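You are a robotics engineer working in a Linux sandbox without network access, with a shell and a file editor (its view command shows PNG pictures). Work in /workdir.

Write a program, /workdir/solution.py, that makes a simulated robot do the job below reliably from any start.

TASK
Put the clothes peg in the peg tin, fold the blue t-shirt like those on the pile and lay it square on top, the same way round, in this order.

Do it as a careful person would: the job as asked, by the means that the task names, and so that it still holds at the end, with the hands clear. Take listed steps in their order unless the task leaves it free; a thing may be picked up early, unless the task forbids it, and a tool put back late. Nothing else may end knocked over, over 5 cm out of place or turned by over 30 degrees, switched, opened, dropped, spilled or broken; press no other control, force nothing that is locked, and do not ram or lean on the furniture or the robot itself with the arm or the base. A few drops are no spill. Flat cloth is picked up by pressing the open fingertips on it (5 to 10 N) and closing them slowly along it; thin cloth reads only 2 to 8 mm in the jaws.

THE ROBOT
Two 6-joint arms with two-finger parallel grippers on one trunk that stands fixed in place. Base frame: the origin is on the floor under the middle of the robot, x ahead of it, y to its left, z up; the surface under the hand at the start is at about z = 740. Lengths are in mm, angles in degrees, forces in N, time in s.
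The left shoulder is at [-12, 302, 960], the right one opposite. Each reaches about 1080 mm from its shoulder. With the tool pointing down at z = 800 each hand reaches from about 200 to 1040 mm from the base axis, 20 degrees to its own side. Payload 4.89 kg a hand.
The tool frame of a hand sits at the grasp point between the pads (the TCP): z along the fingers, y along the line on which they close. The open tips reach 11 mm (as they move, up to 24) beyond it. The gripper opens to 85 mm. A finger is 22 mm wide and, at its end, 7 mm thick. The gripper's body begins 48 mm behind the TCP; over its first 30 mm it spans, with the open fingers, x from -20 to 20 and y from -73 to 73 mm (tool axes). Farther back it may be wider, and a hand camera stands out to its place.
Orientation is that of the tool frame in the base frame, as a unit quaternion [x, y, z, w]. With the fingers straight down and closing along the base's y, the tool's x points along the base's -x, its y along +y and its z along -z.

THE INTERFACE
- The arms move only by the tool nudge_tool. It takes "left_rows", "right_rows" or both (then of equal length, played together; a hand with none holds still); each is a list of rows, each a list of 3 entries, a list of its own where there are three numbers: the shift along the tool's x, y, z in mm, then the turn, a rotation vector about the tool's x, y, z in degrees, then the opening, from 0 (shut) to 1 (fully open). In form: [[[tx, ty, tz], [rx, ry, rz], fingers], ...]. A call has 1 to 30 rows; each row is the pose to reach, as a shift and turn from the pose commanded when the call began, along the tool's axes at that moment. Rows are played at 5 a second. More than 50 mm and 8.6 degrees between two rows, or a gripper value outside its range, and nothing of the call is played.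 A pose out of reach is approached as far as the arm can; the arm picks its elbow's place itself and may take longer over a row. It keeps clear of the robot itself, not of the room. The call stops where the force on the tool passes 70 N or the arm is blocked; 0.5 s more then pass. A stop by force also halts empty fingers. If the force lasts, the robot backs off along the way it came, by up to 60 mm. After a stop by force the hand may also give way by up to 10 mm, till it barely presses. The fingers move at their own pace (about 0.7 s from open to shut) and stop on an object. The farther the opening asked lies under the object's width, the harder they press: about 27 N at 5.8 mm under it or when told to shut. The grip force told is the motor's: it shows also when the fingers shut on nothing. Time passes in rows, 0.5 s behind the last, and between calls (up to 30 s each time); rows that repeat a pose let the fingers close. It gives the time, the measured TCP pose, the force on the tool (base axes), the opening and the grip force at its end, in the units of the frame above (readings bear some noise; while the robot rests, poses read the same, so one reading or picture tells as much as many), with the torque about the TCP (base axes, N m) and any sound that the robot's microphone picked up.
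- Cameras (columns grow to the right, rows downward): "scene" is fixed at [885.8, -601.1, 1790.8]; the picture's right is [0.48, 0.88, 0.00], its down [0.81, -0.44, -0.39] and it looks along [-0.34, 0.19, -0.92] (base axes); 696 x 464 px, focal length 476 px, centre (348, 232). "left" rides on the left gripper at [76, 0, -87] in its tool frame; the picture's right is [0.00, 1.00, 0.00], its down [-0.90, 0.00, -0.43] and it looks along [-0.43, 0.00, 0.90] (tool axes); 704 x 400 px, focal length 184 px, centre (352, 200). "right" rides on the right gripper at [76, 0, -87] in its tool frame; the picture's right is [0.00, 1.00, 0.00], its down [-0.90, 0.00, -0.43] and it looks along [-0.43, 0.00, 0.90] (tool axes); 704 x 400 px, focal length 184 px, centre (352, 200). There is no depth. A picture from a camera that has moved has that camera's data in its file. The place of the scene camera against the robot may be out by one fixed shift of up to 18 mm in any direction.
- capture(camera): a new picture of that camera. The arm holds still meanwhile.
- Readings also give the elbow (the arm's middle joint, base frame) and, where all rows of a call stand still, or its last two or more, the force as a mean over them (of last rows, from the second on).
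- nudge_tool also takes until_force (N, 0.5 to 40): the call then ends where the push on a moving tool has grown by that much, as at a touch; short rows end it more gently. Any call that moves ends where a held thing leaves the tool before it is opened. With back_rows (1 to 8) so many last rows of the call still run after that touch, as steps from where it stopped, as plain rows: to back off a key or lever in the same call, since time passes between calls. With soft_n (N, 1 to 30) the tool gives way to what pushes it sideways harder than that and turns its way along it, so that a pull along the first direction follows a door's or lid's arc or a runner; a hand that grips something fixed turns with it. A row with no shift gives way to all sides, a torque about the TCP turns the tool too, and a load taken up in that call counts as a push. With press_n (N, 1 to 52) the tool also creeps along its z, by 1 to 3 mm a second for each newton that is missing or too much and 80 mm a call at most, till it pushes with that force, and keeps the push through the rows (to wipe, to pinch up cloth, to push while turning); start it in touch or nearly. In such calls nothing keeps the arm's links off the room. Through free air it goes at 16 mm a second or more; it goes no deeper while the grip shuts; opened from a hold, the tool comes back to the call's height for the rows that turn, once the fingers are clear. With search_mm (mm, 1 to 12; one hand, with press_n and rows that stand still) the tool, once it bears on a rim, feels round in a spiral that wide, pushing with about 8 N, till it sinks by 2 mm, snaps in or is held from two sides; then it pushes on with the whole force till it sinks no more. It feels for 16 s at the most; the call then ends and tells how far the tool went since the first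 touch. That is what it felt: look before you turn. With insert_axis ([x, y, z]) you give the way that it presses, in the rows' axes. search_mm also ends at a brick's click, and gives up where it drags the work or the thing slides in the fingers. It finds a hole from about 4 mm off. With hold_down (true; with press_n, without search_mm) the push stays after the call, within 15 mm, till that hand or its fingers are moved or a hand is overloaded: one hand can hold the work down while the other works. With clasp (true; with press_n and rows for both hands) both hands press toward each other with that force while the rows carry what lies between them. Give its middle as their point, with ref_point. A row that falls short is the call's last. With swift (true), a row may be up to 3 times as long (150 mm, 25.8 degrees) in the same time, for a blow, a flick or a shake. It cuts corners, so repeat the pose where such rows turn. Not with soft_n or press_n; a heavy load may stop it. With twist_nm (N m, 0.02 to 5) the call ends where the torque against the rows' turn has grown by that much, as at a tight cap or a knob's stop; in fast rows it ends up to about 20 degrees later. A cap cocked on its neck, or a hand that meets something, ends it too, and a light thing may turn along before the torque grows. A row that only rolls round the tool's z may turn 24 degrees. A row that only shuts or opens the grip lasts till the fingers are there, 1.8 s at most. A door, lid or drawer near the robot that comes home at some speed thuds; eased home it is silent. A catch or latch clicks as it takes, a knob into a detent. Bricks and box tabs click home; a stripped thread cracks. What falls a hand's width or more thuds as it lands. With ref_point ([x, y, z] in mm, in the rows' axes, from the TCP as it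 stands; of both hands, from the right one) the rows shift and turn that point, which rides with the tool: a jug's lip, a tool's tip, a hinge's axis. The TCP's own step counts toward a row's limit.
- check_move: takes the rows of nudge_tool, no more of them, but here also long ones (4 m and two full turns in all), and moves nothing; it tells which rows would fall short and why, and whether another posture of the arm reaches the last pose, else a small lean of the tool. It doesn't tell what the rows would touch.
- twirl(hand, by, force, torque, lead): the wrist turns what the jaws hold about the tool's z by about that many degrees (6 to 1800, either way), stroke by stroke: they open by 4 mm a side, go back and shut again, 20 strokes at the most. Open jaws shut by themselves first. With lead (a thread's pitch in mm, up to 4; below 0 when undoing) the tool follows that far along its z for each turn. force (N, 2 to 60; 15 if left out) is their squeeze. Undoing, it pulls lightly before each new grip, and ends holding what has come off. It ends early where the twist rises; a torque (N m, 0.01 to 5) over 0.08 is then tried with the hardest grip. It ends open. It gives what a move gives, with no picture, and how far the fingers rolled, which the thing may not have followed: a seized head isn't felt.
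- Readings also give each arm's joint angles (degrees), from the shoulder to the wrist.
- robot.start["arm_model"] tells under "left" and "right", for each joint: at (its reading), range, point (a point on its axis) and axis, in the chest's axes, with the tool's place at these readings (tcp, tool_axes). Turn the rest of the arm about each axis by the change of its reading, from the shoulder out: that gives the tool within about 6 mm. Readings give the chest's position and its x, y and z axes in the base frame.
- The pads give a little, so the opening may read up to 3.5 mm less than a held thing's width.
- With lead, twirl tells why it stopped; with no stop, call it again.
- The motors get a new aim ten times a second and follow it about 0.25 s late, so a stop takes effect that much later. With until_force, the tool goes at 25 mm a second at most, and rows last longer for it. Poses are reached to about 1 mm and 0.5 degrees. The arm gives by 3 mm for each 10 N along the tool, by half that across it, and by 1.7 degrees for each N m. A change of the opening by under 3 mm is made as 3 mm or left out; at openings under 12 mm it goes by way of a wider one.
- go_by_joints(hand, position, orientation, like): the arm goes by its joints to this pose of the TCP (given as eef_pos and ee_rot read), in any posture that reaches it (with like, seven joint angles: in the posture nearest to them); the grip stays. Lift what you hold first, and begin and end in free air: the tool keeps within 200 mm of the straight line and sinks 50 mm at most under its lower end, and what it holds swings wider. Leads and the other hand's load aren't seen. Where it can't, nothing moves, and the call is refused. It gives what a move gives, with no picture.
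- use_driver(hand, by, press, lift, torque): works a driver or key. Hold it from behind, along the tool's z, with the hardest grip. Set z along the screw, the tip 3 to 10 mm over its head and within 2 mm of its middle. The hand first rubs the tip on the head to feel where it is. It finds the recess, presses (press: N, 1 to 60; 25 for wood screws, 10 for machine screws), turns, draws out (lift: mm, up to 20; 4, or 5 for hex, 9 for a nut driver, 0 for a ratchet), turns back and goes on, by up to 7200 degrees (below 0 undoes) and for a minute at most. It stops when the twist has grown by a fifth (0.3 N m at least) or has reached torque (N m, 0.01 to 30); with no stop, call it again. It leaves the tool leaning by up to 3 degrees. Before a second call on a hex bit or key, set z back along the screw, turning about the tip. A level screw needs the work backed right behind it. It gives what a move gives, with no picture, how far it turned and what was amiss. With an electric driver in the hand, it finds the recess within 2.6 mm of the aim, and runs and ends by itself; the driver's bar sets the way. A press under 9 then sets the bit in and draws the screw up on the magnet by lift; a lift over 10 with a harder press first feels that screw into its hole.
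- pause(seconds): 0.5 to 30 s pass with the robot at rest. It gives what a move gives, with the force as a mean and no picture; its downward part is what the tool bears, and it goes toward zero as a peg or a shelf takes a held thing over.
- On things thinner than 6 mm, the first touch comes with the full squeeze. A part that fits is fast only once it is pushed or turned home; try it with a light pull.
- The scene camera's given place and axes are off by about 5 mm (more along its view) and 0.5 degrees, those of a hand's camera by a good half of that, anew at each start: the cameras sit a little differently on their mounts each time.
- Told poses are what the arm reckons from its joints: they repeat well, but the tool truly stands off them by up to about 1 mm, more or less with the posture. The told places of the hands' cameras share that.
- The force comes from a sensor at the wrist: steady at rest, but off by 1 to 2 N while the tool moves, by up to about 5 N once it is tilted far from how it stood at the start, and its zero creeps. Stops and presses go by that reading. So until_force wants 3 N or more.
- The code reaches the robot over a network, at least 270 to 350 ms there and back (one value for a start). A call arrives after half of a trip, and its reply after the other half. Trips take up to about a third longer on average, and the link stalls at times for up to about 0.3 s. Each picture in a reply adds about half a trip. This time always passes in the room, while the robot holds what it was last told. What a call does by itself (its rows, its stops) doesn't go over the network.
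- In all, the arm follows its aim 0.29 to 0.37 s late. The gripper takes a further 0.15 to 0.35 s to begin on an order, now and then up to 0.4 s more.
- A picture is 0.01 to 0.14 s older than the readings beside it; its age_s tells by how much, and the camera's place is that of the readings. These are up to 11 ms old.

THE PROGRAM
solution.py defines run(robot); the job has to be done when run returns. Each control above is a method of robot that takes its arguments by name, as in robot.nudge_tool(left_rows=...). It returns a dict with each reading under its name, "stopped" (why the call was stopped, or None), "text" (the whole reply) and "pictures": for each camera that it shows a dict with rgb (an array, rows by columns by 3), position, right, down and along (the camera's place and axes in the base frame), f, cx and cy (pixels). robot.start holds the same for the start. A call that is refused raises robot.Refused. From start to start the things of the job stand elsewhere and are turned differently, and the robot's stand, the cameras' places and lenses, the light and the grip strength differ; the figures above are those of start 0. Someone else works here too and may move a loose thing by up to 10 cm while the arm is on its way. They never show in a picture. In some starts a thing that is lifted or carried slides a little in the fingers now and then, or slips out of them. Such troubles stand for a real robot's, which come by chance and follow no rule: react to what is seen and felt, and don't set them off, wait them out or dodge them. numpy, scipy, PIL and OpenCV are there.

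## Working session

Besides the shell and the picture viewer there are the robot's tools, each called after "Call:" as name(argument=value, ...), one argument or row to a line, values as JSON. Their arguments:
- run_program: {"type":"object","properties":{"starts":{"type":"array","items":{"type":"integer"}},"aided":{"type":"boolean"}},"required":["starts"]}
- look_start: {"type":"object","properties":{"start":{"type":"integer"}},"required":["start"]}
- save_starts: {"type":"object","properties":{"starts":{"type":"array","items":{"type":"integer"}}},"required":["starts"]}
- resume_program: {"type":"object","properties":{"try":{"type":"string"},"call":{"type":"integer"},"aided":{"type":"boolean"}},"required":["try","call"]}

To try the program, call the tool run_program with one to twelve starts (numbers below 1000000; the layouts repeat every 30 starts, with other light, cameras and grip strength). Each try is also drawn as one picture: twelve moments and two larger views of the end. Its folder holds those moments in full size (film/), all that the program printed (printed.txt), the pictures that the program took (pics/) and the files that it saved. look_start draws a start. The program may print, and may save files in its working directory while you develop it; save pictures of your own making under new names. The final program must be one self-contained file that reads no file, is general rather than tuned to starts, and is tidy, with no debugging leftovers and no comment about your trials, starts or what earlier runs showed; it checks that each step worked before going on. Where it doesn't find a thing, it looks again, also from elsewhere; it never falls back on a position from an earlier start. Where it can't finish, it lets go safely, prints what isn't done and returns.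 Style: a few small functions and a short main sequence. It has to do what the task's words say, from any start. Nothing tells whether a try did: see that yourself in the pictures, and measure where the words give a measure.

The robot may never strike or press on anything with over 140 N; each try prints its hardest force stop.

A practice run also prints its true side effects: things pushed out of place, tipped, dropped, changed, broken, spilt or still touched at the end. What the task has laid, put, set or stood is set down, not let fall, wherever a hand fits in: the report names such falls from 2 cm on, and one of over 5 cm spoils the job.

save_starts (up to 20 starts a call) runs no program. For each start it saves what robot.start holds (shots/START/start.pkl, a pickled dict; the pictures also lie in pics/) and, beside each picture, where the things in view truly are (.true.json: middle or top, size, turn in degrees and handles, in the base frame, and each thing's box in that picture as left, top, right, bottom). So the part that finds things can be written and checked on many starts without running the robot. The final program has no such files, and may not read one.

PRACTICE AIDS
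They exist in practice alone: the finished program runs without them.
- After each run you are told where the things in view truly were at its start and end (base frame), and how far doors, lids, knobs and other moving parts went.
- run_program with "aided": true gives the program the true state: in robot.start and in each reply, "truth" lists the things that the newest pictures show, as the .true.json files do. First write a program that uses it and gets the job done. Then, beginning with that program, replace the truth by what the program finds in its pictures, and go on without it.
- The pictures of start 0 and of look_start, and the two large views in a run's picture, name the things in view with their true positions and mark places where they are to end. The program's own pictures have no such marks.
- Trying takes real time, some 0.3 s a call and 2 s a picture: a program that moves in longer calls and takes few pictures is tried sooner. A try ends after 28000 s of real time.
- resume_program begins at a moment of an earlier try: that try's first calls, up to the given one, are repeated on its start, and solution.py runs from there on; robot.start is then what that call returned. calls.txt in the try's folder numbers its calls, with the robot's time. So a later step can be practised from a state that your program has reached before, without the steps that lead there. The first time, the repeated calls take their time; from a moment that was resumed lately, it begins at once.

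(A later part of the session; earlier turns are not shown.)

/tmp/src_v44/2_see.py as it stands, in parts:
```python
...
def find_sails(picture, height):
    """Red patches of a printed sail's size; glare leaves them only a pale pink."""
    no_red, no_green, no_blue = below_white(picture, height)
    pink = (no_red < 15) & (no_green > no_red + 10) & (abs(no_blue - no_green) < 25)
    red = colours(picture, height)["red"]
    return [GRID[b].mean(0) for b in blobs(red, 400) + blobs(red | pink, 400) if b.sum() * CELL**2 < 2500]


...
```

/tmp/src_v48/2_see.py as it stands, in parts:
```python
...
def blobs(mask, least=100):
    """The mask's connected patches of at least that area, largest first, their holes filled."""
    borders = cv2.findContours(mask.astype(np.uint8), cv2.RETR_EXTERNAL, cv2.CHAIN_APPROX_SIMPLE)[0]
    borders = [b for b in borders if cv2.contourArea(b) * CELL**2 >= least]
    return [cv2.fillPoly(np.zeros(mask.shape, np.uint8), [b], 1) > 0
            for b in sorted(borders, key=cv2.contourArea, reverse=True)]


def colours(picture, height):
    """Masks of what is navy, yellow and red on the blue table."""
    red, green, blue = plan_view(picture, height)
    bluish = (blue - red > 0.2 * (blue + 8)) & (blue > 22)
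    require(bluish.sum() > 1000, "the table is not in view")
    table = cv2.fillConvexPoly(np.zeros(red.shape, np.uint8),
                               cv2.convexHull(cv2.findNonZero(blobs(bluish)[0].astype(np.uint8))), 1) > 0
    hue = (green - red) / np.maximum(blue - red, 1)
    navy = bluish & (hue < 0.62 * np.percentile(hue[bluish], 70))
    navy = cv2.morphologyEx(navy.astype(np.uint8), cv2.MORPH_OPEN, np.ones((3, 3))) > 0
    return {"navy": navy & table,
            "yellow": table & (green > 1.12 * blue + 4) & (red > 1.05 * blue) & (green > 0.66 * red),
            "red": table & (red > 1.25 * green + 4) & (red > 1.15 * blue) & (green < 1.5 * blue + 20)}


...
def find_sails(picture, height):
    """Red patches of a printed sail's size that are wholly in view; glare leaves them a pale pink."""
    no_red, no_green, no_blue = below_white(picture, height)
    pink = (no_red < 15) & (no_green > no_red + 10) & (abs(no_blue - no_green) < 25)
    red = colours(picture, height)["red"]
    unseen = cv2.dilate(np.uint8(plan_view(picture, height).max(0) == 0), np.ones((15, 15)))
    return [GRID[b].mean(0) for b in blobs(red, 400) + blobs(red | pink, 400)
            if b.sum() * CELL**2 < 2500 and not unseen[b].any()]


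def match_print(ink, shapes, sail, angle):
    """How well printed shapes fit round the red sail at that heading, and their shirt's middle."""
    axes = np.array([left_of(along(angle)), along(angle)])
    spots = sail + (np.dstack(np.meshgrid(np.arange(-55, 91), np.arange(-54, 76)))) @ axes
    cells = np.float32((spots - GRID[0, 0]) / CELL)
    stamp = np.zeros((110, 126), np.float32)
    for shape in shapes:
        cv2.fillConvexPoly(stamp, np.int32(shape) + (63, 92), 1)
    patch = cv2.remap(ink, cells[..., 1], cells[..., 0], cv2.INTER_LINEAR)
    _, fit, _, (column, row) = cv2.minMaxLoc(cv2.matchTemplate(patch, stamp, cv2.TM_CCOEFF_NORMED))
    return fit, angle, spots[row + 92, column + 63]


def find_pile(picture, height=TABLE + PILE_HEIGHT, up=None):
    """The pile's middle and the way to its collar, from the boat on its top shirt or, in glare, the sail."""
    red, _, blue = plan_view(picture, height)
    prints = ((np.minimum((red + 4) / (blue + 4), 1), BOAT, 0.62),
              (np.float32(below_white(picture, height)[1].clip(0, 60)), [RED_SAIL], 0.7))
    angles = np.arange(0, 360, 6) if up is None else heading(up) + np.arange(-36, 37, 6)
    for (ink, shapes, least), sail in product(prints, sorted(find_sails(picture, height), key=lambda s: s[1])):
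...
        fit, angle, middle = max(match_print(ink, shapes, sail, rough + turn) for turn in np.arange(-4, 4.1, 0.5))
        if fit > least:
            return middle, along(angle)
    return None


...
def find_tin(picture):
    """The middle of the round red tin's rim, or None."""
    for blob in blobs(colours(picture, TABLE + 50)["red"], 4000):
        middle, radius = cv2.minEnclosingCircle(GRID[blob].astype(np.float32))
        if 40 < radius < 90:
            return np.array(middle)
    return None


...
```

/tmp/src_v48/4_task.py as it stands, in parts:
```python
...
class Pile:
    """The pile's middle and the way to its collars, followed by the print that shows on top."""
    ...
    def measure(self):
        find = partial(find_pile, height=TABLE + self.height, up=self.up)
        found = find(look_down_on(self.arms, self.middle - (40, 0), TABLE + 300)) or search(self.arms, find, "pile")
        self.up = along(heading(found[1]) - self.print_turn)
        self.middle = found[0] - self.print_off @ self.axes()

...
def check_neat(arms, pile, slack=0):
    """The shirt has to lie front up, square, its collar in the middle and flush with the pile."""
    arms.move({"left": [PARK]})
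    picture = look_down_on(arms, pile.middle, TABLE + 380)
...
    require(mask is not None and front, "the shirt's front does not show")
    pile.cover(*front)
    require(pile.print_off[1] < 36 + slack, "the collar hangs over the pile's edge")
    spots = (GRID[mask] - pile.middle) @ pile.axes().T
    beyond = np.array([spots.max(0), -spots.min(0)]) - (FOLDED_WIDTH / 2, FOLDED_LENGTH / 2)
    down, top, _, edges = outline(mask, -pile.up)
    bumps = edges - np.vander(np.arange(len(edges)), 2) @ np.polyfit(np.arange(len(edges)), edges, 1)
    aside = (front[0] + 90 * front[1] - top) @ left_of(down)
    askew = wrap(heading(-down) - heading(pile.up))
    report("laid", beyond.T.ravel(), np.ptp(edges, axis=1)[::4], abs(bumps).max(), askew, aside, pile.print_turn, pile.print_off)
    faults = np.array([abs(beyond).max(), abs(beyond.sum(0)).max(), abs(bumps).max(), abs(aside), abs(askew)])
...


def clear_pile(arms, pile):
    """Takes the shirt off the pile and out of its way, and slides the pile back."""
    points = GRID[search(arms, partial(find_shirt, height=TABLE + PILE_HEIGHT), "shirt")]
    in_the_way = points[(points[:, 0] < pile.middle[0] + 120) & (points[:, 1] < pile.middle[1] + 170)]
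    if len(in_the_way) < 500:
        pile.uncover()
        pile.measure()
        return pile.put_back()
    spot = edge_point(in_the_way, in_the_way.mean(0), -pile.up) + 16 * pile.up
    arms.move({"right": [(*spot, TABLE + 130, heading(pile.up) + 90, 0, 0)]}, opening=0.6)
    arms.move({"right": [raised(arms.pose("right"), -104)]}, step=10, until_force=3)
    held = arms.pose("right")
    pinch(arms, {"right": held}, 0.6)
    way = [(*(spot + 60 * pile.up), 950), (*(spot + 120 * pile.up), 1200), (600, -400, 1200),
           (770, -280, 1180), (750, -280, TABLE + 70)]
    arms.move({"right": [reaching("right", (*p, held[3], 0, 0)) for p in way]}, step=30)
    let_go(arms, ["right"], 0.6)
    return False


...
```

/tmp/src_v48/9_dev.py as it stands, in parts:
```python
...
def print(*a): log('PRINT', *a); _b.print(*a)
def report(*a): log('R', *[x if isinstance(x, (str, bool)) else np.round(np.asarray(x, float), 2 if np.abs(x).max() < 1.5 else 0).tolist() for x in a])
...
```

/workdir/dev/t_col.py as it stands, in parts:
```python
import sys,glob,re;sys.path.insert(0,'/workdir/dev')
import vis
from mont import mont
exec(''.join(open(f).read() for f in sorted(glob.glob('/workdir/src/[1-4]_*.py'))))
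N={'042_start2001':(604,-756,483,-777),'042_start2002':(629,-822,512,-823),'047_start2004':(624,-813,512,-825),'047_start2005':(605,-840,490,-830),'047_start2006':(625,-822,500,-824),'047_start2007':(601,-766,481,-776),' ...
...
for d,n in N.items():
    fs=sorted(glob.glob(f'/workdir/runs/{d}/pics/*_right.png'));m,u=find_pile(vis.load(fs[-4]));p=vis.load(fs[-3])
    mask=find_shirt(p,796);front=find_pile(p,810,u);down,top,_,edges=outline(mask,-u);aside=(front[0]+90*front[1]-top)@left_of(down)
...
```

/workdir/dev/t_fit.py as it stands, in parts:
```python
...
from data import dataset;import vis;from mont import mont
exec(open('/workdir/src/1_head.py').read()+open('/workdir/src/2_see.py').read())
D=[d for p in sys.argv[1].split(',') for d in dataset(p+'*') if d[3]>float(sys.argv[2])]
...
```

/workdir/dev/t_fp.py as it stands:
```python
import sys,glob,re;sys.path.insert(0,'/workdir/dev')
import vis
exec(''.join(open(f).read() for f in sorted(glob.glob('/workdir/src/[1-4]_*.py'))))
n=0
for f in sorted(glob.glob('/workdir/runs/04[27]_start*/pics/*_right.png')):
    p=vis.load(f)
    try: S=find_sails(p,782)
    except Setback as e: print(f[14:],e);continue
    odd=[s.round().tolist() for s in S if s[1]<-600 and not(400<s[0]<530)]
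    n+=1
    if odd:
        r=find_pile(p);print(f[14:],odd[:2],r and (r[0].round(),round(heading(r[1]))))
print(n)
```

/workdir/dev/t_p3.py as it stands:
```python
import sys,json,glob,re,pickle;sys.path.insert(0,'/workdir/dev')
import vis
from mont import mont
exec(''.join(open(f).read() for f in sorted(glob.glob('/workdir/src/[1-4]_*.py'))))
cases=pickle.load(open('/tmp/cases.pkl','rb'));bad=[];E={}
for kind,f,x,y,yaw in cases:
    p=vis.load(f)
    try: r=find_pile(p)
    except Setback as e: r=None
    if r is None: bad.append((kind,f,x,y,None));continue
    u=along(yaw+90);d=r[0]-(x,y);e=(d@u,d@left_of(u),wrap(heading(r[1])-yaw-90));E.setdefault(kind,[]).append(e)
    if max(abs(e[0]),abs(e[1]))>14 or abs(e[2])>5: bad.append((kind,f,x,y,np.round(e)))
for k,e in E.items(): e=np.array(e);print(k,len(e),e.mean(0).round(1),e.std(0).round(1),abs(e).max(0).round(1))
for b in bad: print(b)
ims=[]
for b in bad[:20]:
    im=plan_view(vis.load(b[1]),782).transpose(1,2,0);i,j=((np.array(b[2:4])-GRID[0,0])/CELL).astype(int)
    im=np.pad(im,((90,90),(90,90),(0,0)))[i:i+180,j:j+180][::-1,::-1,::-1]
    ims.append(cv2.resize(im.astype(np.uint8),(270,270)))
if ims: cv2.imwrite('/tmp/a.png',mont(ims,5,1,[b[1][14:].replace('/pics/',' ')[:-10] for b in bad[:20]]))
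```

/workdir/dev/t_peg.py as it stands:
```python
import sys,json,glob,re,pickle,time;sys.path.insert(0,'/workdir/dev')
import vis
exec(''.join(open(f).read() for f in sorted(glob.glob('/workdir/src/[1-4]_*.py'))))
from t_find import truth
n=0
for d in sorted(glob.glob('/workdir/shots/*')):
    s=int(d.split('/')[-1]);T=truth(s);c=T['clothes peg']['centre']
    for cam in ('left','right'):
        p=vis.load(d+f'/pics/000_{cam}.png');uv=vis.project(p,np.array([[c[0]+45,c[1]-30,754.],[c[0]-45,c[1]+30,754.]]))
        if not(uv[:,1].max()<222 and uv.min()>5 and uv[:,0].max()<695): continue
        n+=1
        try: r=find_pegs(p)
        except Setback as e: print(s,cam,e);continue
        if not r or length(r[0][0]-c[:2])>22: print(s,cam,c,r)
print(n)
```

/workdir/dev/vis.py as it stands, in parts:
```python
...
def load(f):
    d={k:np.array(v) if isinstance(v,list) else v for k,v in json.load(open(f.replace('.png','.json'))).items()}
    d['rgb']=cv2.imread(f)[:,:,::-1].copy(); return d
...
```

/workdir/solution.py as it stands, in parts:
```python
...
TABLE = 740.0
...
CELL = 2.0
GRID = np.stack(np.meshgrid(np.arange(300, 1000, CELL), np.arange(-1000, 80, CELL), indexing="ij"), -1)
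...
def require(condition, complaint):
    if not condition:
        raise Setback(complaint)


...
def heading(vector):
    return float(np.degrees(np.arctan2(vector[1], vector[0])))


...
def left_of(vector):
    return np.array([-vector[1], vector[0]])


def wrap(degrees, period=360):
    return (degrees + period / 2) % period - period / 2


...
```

```bash
cd /workdir; python - <<'E'
p='src/2_see.py'
s=open(p).read()
s=s.replace('''    """Masks of what is navy, yellow and red on the blue table."""''','''    """Masks of the blue table, of what is navy and yellow on it, and of all that is red."""''')
s=s.replace('''    return {"navy": navy & table,
''','''    return {"table": table, "navy": navy & table,
''')
s=s.replace('''"red": table & (red > 1.25''','''"red": (red > 1.25''')
s=s.replace("np.ones((15, 15)))\n","np.ones((15, 15)), borderValue=1)\n")
s=s.replace('''    for blob in blobs(colours(picture, TABLE + 50)["red"], 4000):
''','''    masks = colours(picture, TABLE + 50)
    for blob in blobs(masks["red"] & masks["table"], 4000):
''')
open(p,'w').write(s)
p='src/4_task.py'
s=open(p).read()
old=s[s.index("    aside = (front[0] + 90"):s.index("\n\n\ndef clear_pile")]
s=s.replace(old,'''    askew = wrap(heading(-down) - heading(pile.up))
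    aside, twist = (front[0] - top) @ left_of(down), pile.print_turn - askew
    report("laid", beyond.T.ravel(), np.ptp(edges, axis=1)[::4], abs(bumps).max(), askew, aside, twist, pile.print_off)
    require(max(abs(beyond).max(), abs(beyond.sum(0)).max()) < 20 + slack, "the shirt is not flush with the pile")
    require(abs(bumps).max() < 10 + slack and abs(askew) < 6 + slack, "the shirt does not lie square")
    require(abs(aside) < 30 + slack and abs(twist) < 5 + slack and pile.print_off[1] < 36 + slack,
            "the collar does not lie in the middle on top")''')
s=s.replace('''    require(pile.print_off[1] < 36 + slack, "the collar hangs over the pile's edge")
''','')
open(p,'w').write(s)
E
dev/final.sh; sed -n '/^def check_neat/,/^def clear_pile/p' solution.py; python dev/t_p3.py | grep -v "^('over.*array\|^('start.*array"; python dev/t_peg.py | cut -c1-150 | tail; sed -i 's/04\[27\]_start/04[278]_start/; s/S=find_sails(p,782)/S=find_sails(p,782)+find_sails(p,810)/' dev/t_fp.py; python dev/t_fp.py | grep -v None | tail -20
```

```text
878 solution.py
def check_neat(arms, pile, slack=0):
    """The shirt has to lie front up, square, its collar in the middle and flush with the pile."""
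    arms.move({"left": [PARK]})
    picture = look_down_on(arms, pile.middle, TABLE + 380)
    mask, front = find_shirt(picture, TABLE + PILE_HEIGHT + 14), find_pile(picture, TABLE + LAID_HEIGHT, pile.up)
    require(mask is not None and front, "the shirt's front does not show")
    pile.cover(*front)
    spots = (GRID[mask] - pile.middle) @ pile.axes().T
    beyond = np.array([spots.max(0), -spots.min(0)]) - (FOLDED_WIDTH / 2, FOLDED_LENGTH / 2)
    down, top, _, edges = outline(mask, -pile.up)
    bumps = edges - np.vander(np.arange(len(edges)), 2) @ np.polyfit(np.arange(len(edges)), edges, 1)
    askew = wrap(heading(-down) - heading(pile.up))
    aside, twist = (front[0] - top) @ left_of(down), pile.print_turn - askew
    require(max(abs(beyond).max(), abs(beyond.sum(0)).max()) < 20 + slack, "the shirt is not flush with the pile")
    require(abs(bumps).max() < 10 + slack and abs(askew) < 6 + slack, "the shirt does not lie square")
    require(abs(aside) < 30 + slack and abs(twist) < 5 + slack and pile.print_off[1] < 36 + slack,
            "the collar does not lie in the middle on top")


def clear_pile(arms, pile):
start 103 [-0.4  4.5  1.4] [3.6 4.3 0.8] [ 8.8 15.6  3. ]
over 35 [2.  7.1 1.8] [2.9 4.6 0.7] [ 6.7 15.7  3.5]
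measure 63 [1.2 0.7 0.7] [2.4 2.2 0.6] [7.  7.2 2.5]
glare 9 [-2.8  3.  -1.4] [1.7 3.7 1.5] [ 5.2 12.3  4.5]
('glare', '/workdir/runs/042_start2003/pics/161_right.png', 498, -810, None)
('glare', '/workdir/runs/042_start2003/pics/163_right.png', 498, -810, None)
('glare', '/workdir/runs/042_start2003/pics/325_right.png', 498, -810, None)
('glare', '/workdir/runs/042_start2003/pics/332_right.png', 498, -810, None)
1018 left [525.0, -88.0, 748.0] [(array([ 411.52126065, -819.06624033]), 91.09086431289174), (array([522.96080384, -86.07789439]), 122.94533750205284)
1069 right [510.0, -99.0, 748.0] []
3002 left [525.0, -93.0, 748.0] [(array([ 431.54114821, -824.09779596]), 93.83515627809095), (array([526.16562988, -91.56845341]), 64.00247280243312)]
3005 left [552.0, -140.0, 748.0] [(array([ 421.14049388, -820.95074175]), 86.71996947684826), (array([ 546.72459011, -135.86317107]), 99.6514097565713
3041 left [539.0, -86.0, 748.0] [(array([ 417.67812929, -795.54610916]), 84.00466907798075), (array([540.6367635 , -82.91551751]), 70.8523544955109), 
3045 left [556.0, -124.0, 748.0] [(array([ 426.03251205, -786.94552985]), 86.77761550314601), (array([ 552.08163353, -120.99863158]), 80.3157152048702
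228
042_start2003/pics/546_right.png [[860.0, -923.0]] (array([ 532., -152.]), 88)
047_start2005/pics/000_right.png the table is not in view
048_start2003/pics/098_right.png [[865.0, -928.0]] (array([ 557., -210.]), 37)
048_start2019/pics/042_right.png [[354.0, -808.0]] (array([ 488., -783.]), 2)
048_start2019/pics/136_right.png [[345.0, -826.0]] (array([ 488., -782.]), 2)
944
```

```bash
cd /workdir; cat > dev/t_all.py <<'E'
import sys,glob,json;sys.path.insert(0,'/workdir/dev')
import vis
exec(''.join(open(f).read() for f in sorted(glob.glob('/workdir/src/[1-4]_*.py'))))
def report(*a): print(*[np.round(x).astype(int).tolist() for x in a[3:]],end=' ')
class A:
    def move(s,*a,**k): pass
    def look(s): return s.p
for d in sorted(glob.glob('runs/04[278]_start*')):
    fs=sorted(glob.glob(f'{d}/pics/*_right.png'))
    for i,f in enumerate(fs):
        q=json.load(open(f[:-3]+'json'))['position']
        if abs(q[2]-1207)<6 and -500<q[1]<-250:
            a=A();a.p=vis.load(f);pl=Pile(a);pl.middle,pl.up=find_pile(vis.load(fs[i-1]));print(d[5:],f[-13:-10],end=' ')
            try:
                check_neat(a,pl)
                if i==len(fs)-3: a.p=vis.load(fs[-2]);pl.measure();a.p=vis.load(fs[-1]);print('|',end=' ');check_neat(a,pl,4)
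                print('ok')
            except Setback as e: print(e)
E
python dev/t_all.py
```

```text
042_start2001 130 4 7 18 0 [-4, 20] the shirt does not lie square
042_start2002 132 2 0 18 1 [-20, 31] | 2 -1 18 1 [-22, 32] ok
047_start2003 229 17 -4 34 -1 [-32, 24] the shirt is not flush with the pile
047_start2004 173 3 -3 16 3 [-23, 26] | 2 -3 16 3 [-24, 25] ok
047_start2005 167 2 -2 7 -1 [-11, 13] | 2 -2 6 -1 [-10, 13] ok
047_start2006 134 4 -2 11 1 [-25, 29] | 4 -1 12 1 [-26, 29] ok
047_start2007 141 2 1 15 2 [-15, 16] | 2 1 15 3 [-14, 16] ok
047_start2008 226 2 -2 13 3 [-11, 25] | 4 -1 12 3 [-11, 24] ok
047_start2009 134 1 -2 12 3 [-13, 5] | 2 -2 12 4 [-12, 5] ok
047_start2010 154 3 3 14 0 [-12, 14] | 3 3 13 0 [-12, 14] ok
047_start2011 217 5 0 15 3 [-8, 23] | 3 -1 14 3 [-8, 22] ok
047_start2012 132 3 -1 11 -1 [-21, 23] | 2 -2 10 0 [-21, 23] ok
047_start2013 119 4 1 5 0 [-13, 41] the collar does not lie in the middle on top
047_start2014 177 9 -4 29 1 [-50, 30] the shirt is not flush with the pile
047_start2014 357 2 1 11 -1 [-21, 28] | 3 1 11 0 [-21, 29] ok
048_start2003 170 4 2 24 -2 [-13, 14] ok
048_start2003 289 5 0 18 2 [-18, 14] | 4 0 19 2 [-19, 14] ok
048_start2015 131 1 -1 12 2 [-22, 14] | 2 -1 11 2 [-22, 13] ok
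048_start2016 175 2 -1 10 6 [-12, 29] the collar does not lie in the middle on top
048_start2017 180 3 -4 4 1 [-13, 3] | 2 -3 4 0 [-13, 1] ok
048_start2018 129 3 -1 16 -1 [-21, 25] | 4 -1 16 -1 [-21, 25] ok
048_start2019 182 3 0 12 8 [-7, 11] the collar does not lie in the middle on top
048_start2020 132 1 0 7 2 [-21, 33] | 1 1 8 1 [-21, 33] ok
048_start2021 157 3 -1 10 1 [-18, 28] | 3 0 10 1 [-17, 29] ok
048_start2022 293 5 1 33 4 [-33, 34] the shirt is not flush with the pile
048_start2022 474 8 0 27 -2 [-32, 26] ok
048_start2022 649 2 0 15 1 [-23, 16] | 2 0 16 0 [-24, 17] ok
048_start2023 119 2 0 14 2 [-12, 31] | 2 0 14 2 [-12, 32] ok
048_start2024 193 2 2 9 3 [-5, 7] | 2 3 9 2 [-5, 7] ok
048_start2025 129 3 1 13 1 [-10, 17] | 3 2 13 1 [-9, 17] ok
```

```bash
cd /workdir; python - <<'E'
p='src/2_see.py'
s=open(p).read()
old=s[s.index('    unseen = cv2.dilate'):s.index("\n\n\ndef match_print")]
s=s.replace(old,'''    return [GRID[b].mean(0) for b in blobs(red, 400) + blobs(red | pink, 400) if b.sum() * CELL**2 < 2500]''')
s=s.replace('''"""Red patches of a printed sail's size that are wholly in view; glare leaves them a pale pink."""''','''"""Red patches of a printed sail's size; glare leaves them only a pale pink."""''')
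s=s.replace('''    angles = np.arange(0, 360, 6)''','''    well_in_view = cv2.erode(np.uint8(red + blue > 0), np.ones((35, 35)), borderValue=0)
    sails = [s for s in find_sails(picture, height) if well_in_view[tuple(np.int32((s - GRID[0, 0]) / CELL))]]
    angles = np.arange(0, 360, 6)''')
s=s.replace("sorted(find_sails(picture, height), key=lambda s: s[1])","sorted(sails, key=lambda s: s[1])")
open(p,'w').write(s)
E
dev/final.sh; sed -n '/^def below_white/,/^def find_pegs/p' solution.py; python dev/t_p3.py | grep -v "^('over.*array\|^('start.*array"; python dev/t_peg.py | cut -c1-150 | tail;  python dev/t_fp.py | grep -v None | grep -vE "array\(\[ (4[6-9]|5[0-3]).\., -(7[6-9]|8[0-5]).\.\]\), -?[0-9]\)" | tail -20; python dev/t_all.py | grep -v "ok$"
```

```text
878 solution.py
def below_white(picture, height):
    """How far each colour of the plan view stays below the picture's brightest."""
    return np.percentile(picture["rgb"], 99.5, axis=(0, 1))[:, None, None] - plan_view(picture, height)


def find_sails(picture, height):
    """Red patches of a printed sail's size; glare leaves them only a pale pink."""
    no_red, no_green, no_blue = below_white(picture, height)
    pink = (no_red < 15) & (no_green > no_red + 10) & (abs(no_blue - no_green) < 25)
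    red = colours(picture, height)["red"]
    return [GRID[b].mean(0) for b in blobs(red, 400) + blobs(red | pink, 400) if b.sum() * CELL**2 < 2500]


def match_print(ink, shapes, sail, angle):
    """How well printed shapes fit round the red sail at that heading, and their shirt's middle."""
    axes = np.array([left_of(along(angle)), along(angle)])
    spots = sail + (np.dstack(np.meshgrid(np.arange(-55, 91), np.arange(-54, 76)))) @ axes
    cells = np.float32((spots - GRID[0, 0]) / CELL)
    stamp = np.zeros((110, 126), np.float32)
    for shape in shapes:
        cv2.fillConvexPoly(stamp, np.int32(shape) + (63, 92), 1)
    patch = cv2.remap(ink, cells[..., 1], cells[..., 0], cv2.INTER_LINEAR)
    _, fit, _, (column, row) = cv2.minMaxLoc(cv2.matchTemplate(patch, stamp, cv2.TM_CCOEFF_NORMED))
    return fit, angle, spots[row + 92, column + 63]


def find_pile(picture, height=TABLE + PILE_HEIGHT, up=None):
    """The pile's middle and the way to its collar, from the boat on its top shirt or, in glare, the sail."""
    red, _, blue = plan_view(picture, height)
    prints = ((np.minimum((red + 4) / (blue + 4), 1), BOAT, 0.62),
              (np.float32(below_white(picture, height)[1].clip(0, 60)), [RED_SAIL], 0.7))
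    well_in_view = cv2.erode(np.uint8(red + blue > 0), np.ones((35, 35)), borderValue=0)
    sails = [s for s in find_sails(picture, height) if well_in_view[tuple(np.int32((s - GRID[0, 0]) / CELL))]]
    angles = np.arange(0, 360, 6) if up is None else heading(up) + np.arange(-36, 37, 6)
    for (ink, shapes, least), sail in product(prints, sorted(sails, key=lambda s: s[1])):
        rough = max(match_print(ink, shapes, sail, angle)[:2] for angle in angles)[1]
        fit, angle, middle = max(match_print(ink, shapes, sail, rough + turn) for turn in np.arange(-4, 4.1, 0.5))
        if fit > least:
            return middle, along(angle)
    return None


def find_pegs(picture, height=TABLE + 14):
start 103 [-0.4  4.5  1.4] [3.6 4.3 0.8] [ 8.8 15.6  3. ]
over 35 [2.  7.1 1.8] [2.9 4.6 0.7] [ 6.7 15.7  3.5]
measure 63 [1.2 0.7 0.7] [2.4 2.2 0.6] [7.  7.2 2.5]
glare 9 [-2.8  3.  -1.4] [1.7 3.7 1.5] [ 5.2 12.3  4.5]
('glare', '/workdir/runs/042_start2003/pics/161_right.png', 498, -810, None)
('glare', '/workdir/runs/042_start2003/pics/163_right.png', 498, -810, None)
('glare', '/workdir/runs/042_start2003/pics/325_right.png', 498, -810, None)
('glare', '/workdir/runs/042_start2003/pics/332_right.png', 498, -810, None)
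1069 right [510.0, -99.0, 748.0] []
228
042_start2003/pics/546_right.png [[879.0, -960.0], [860.0, -923.0]] (array([ 532., -152.]), 88)
047_start2003/pics/247_right.png [[665.0, -731.0], [665.0, -731.0]] (array([ 475., -360.]), 8)
047_start2003/pics/324_right.png [[317.0, -865.0], [320.0, -856.0]] (array([ 451., -788.]), 27)
047_start2003/pics/328_right.png [[334.0, -912.0], [371.0, -978.0]] (array([ 485., -815.]), 28)
047_start2005/pics/000_right.png the table is not in view
047_start2006/pics/140_right.png [[662.0, -743.0], [662.0, -743.0]] (array([ 540., -843.]), -2)
047_start2012/pics/138_right.png [[688.0, -749.0], [688.0, -749.0]] (array([ 557., -795.]), 1)
047_start2013/pics/125_right.png [[663.0, -768.0], [663.0, -768.0]] (array([ 559., -847.]), 7)
048_start2003/pics/098_right.png [[883.0, -963.0], [865.0, -928.0]] (array([ 557., -210.]), 37)
048_start2003/pics/187_right.png [[649.0, -700.0], [649.0, -700.0]] (array([ 476., -353.]), 7)
048_start2003/pics/193_right.png [[331.0, -898.0], [655.0, -772.0]] (array([ 498., -792.]), 10)
048_start2003/pics/295_right.png [[331.0, -899.0], [655.0, -772.0]] (array([ 526., -819.]), 11)
048_start2003/pics/298_right.png [[340.0, -959.0]] (array([ 522., -820.]), 11)
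944
042_start2001 130 4 7 18 0 [-4, 20] the shirt does not lie square
047_start2003 229 17 -4 34 -1 [-32, 24] the shirt is not flush with the pile
047_start2013 119 4 1 5 0 [-13, 41] the collar does not lie in the middle on top
047_start2014 177 9 -4 29 1 [-50, 30] the shirt is not flush with the pile
048_start2016 175 2 -1 10 6 [-12, 29] the collar does not lie in the middle on top
048_start2019 182 3 0 12 8 [-7, 11] the collar does not lie in the middle on top
048_start2022 293 5 1 33 4 [-33, 34] the shirt is not flush with the pile
```

```bash
cd /workdir && cp solution.py /tmp/sol_049.py && rm -rf /tmp/src_v49 && cp -r src /tmp/src_v49; wc -l solution.py; diff /tmp/sol_048.py solution.py
```

```text
878 solution.py
101c101
<     """Masks of what is navy, yellow and red on the blue table."""
---
>     """Masks of the blue table, of what is navy and yellow on it, and of all that is red."""
110c110
<     return {"navy": navy & table,
---
>     return {"table": table, "navy": navy & table,
112c112
<             "red": table & (red > 1.25 * green + 4) & (red > 1.15 * blue) & (green < 1.5 * blue + 20)}
---
>             "red": (red > 1.25 * green + 4) & (red > 1.15 * blue) & (green < 1.5 * blue + 20)}
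127c127
<     """Red patches of a printed sail's size that are wholly in view; glare leaves them a pale pink."""
---
>     """Red patches of a printed sail's size; glare leaves them only a pale pink."""
131,133c131
<     unseen = cv2.dilate(np.uint8(plan_view(picture, height).max(0) == 0), np.ones((15, 15)))
<     return [GRID[b].mean(0) for b in blobs(red, 400) + blobs(red | pink, 400)
<             if b.sum() * CELL**2 < 2500 and not unseen[b].any()]
---
>     return [GRID[b].mean(0) for b in blobs(red, 400) + blobs(red | pink, 400) if b.sum() * CELL**2 < 2500]
153a152,153
>     well_in_view = cv2.erode(np.uint8(red + blue > 0), np.ones((35, 35)), borderValue=0)
>     sails = [s for s in find_sails(picture, height) if well_in_view[tuple(np.int32((s - GRID[0, 0]) / CELL))]]
155c155
<     for (ink, shapes, least), sail in product(prints, sorted(find_sails(picture, height), key=lambda s: s[1])):
---
>     for (ink, shapes, least), sail in product(prints, sorted(sails, key=lambda s: s[1])):
184c184,185
<     for blob in blobs(colours(picture, TABLE + 50)["red"], 4000):
---
>     masks = colours(picture, TABLE + 50)
>     for blob in blobs(masks["red"] & masks["table"], 4000):
788d788
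<     require(pile.print_off[1] < 36 + slack, "the collar hangs over the pile's edge")
793d792
<     aside = (front[0] + 90 * front[1] - top) @ left_of(down)
795,796c794,798
<     faults = np.array([abs(beyond).max(), abs(beyond.sum(0)).max(), abs(bumps).max(), abs(aside), abs(askew)])
<     require(all(faults < np.array([20, 20, 10, 25, 6]) + slack), "the shirt does not lie neatly on the pile")
---
>     aside, twist = (front[0] - top) @ left_of(down), pile.print_turn - askew
>     require(max(abs(beyond).max(), abs(beyond.sum(0)).max()) < 20 + slack, "the shirt is not flush with the pile")
>     require(abs(bumps).max() < 10 + slack and abs(askew) < 6 + slack, "the shirt does not lie square")
>     require(abs(aside) < 30 + slack and abs(twist) < 5 + slack and pile.print_off[1] < 36 + slack,
>             "the collar does not lie in the middle on top")
```

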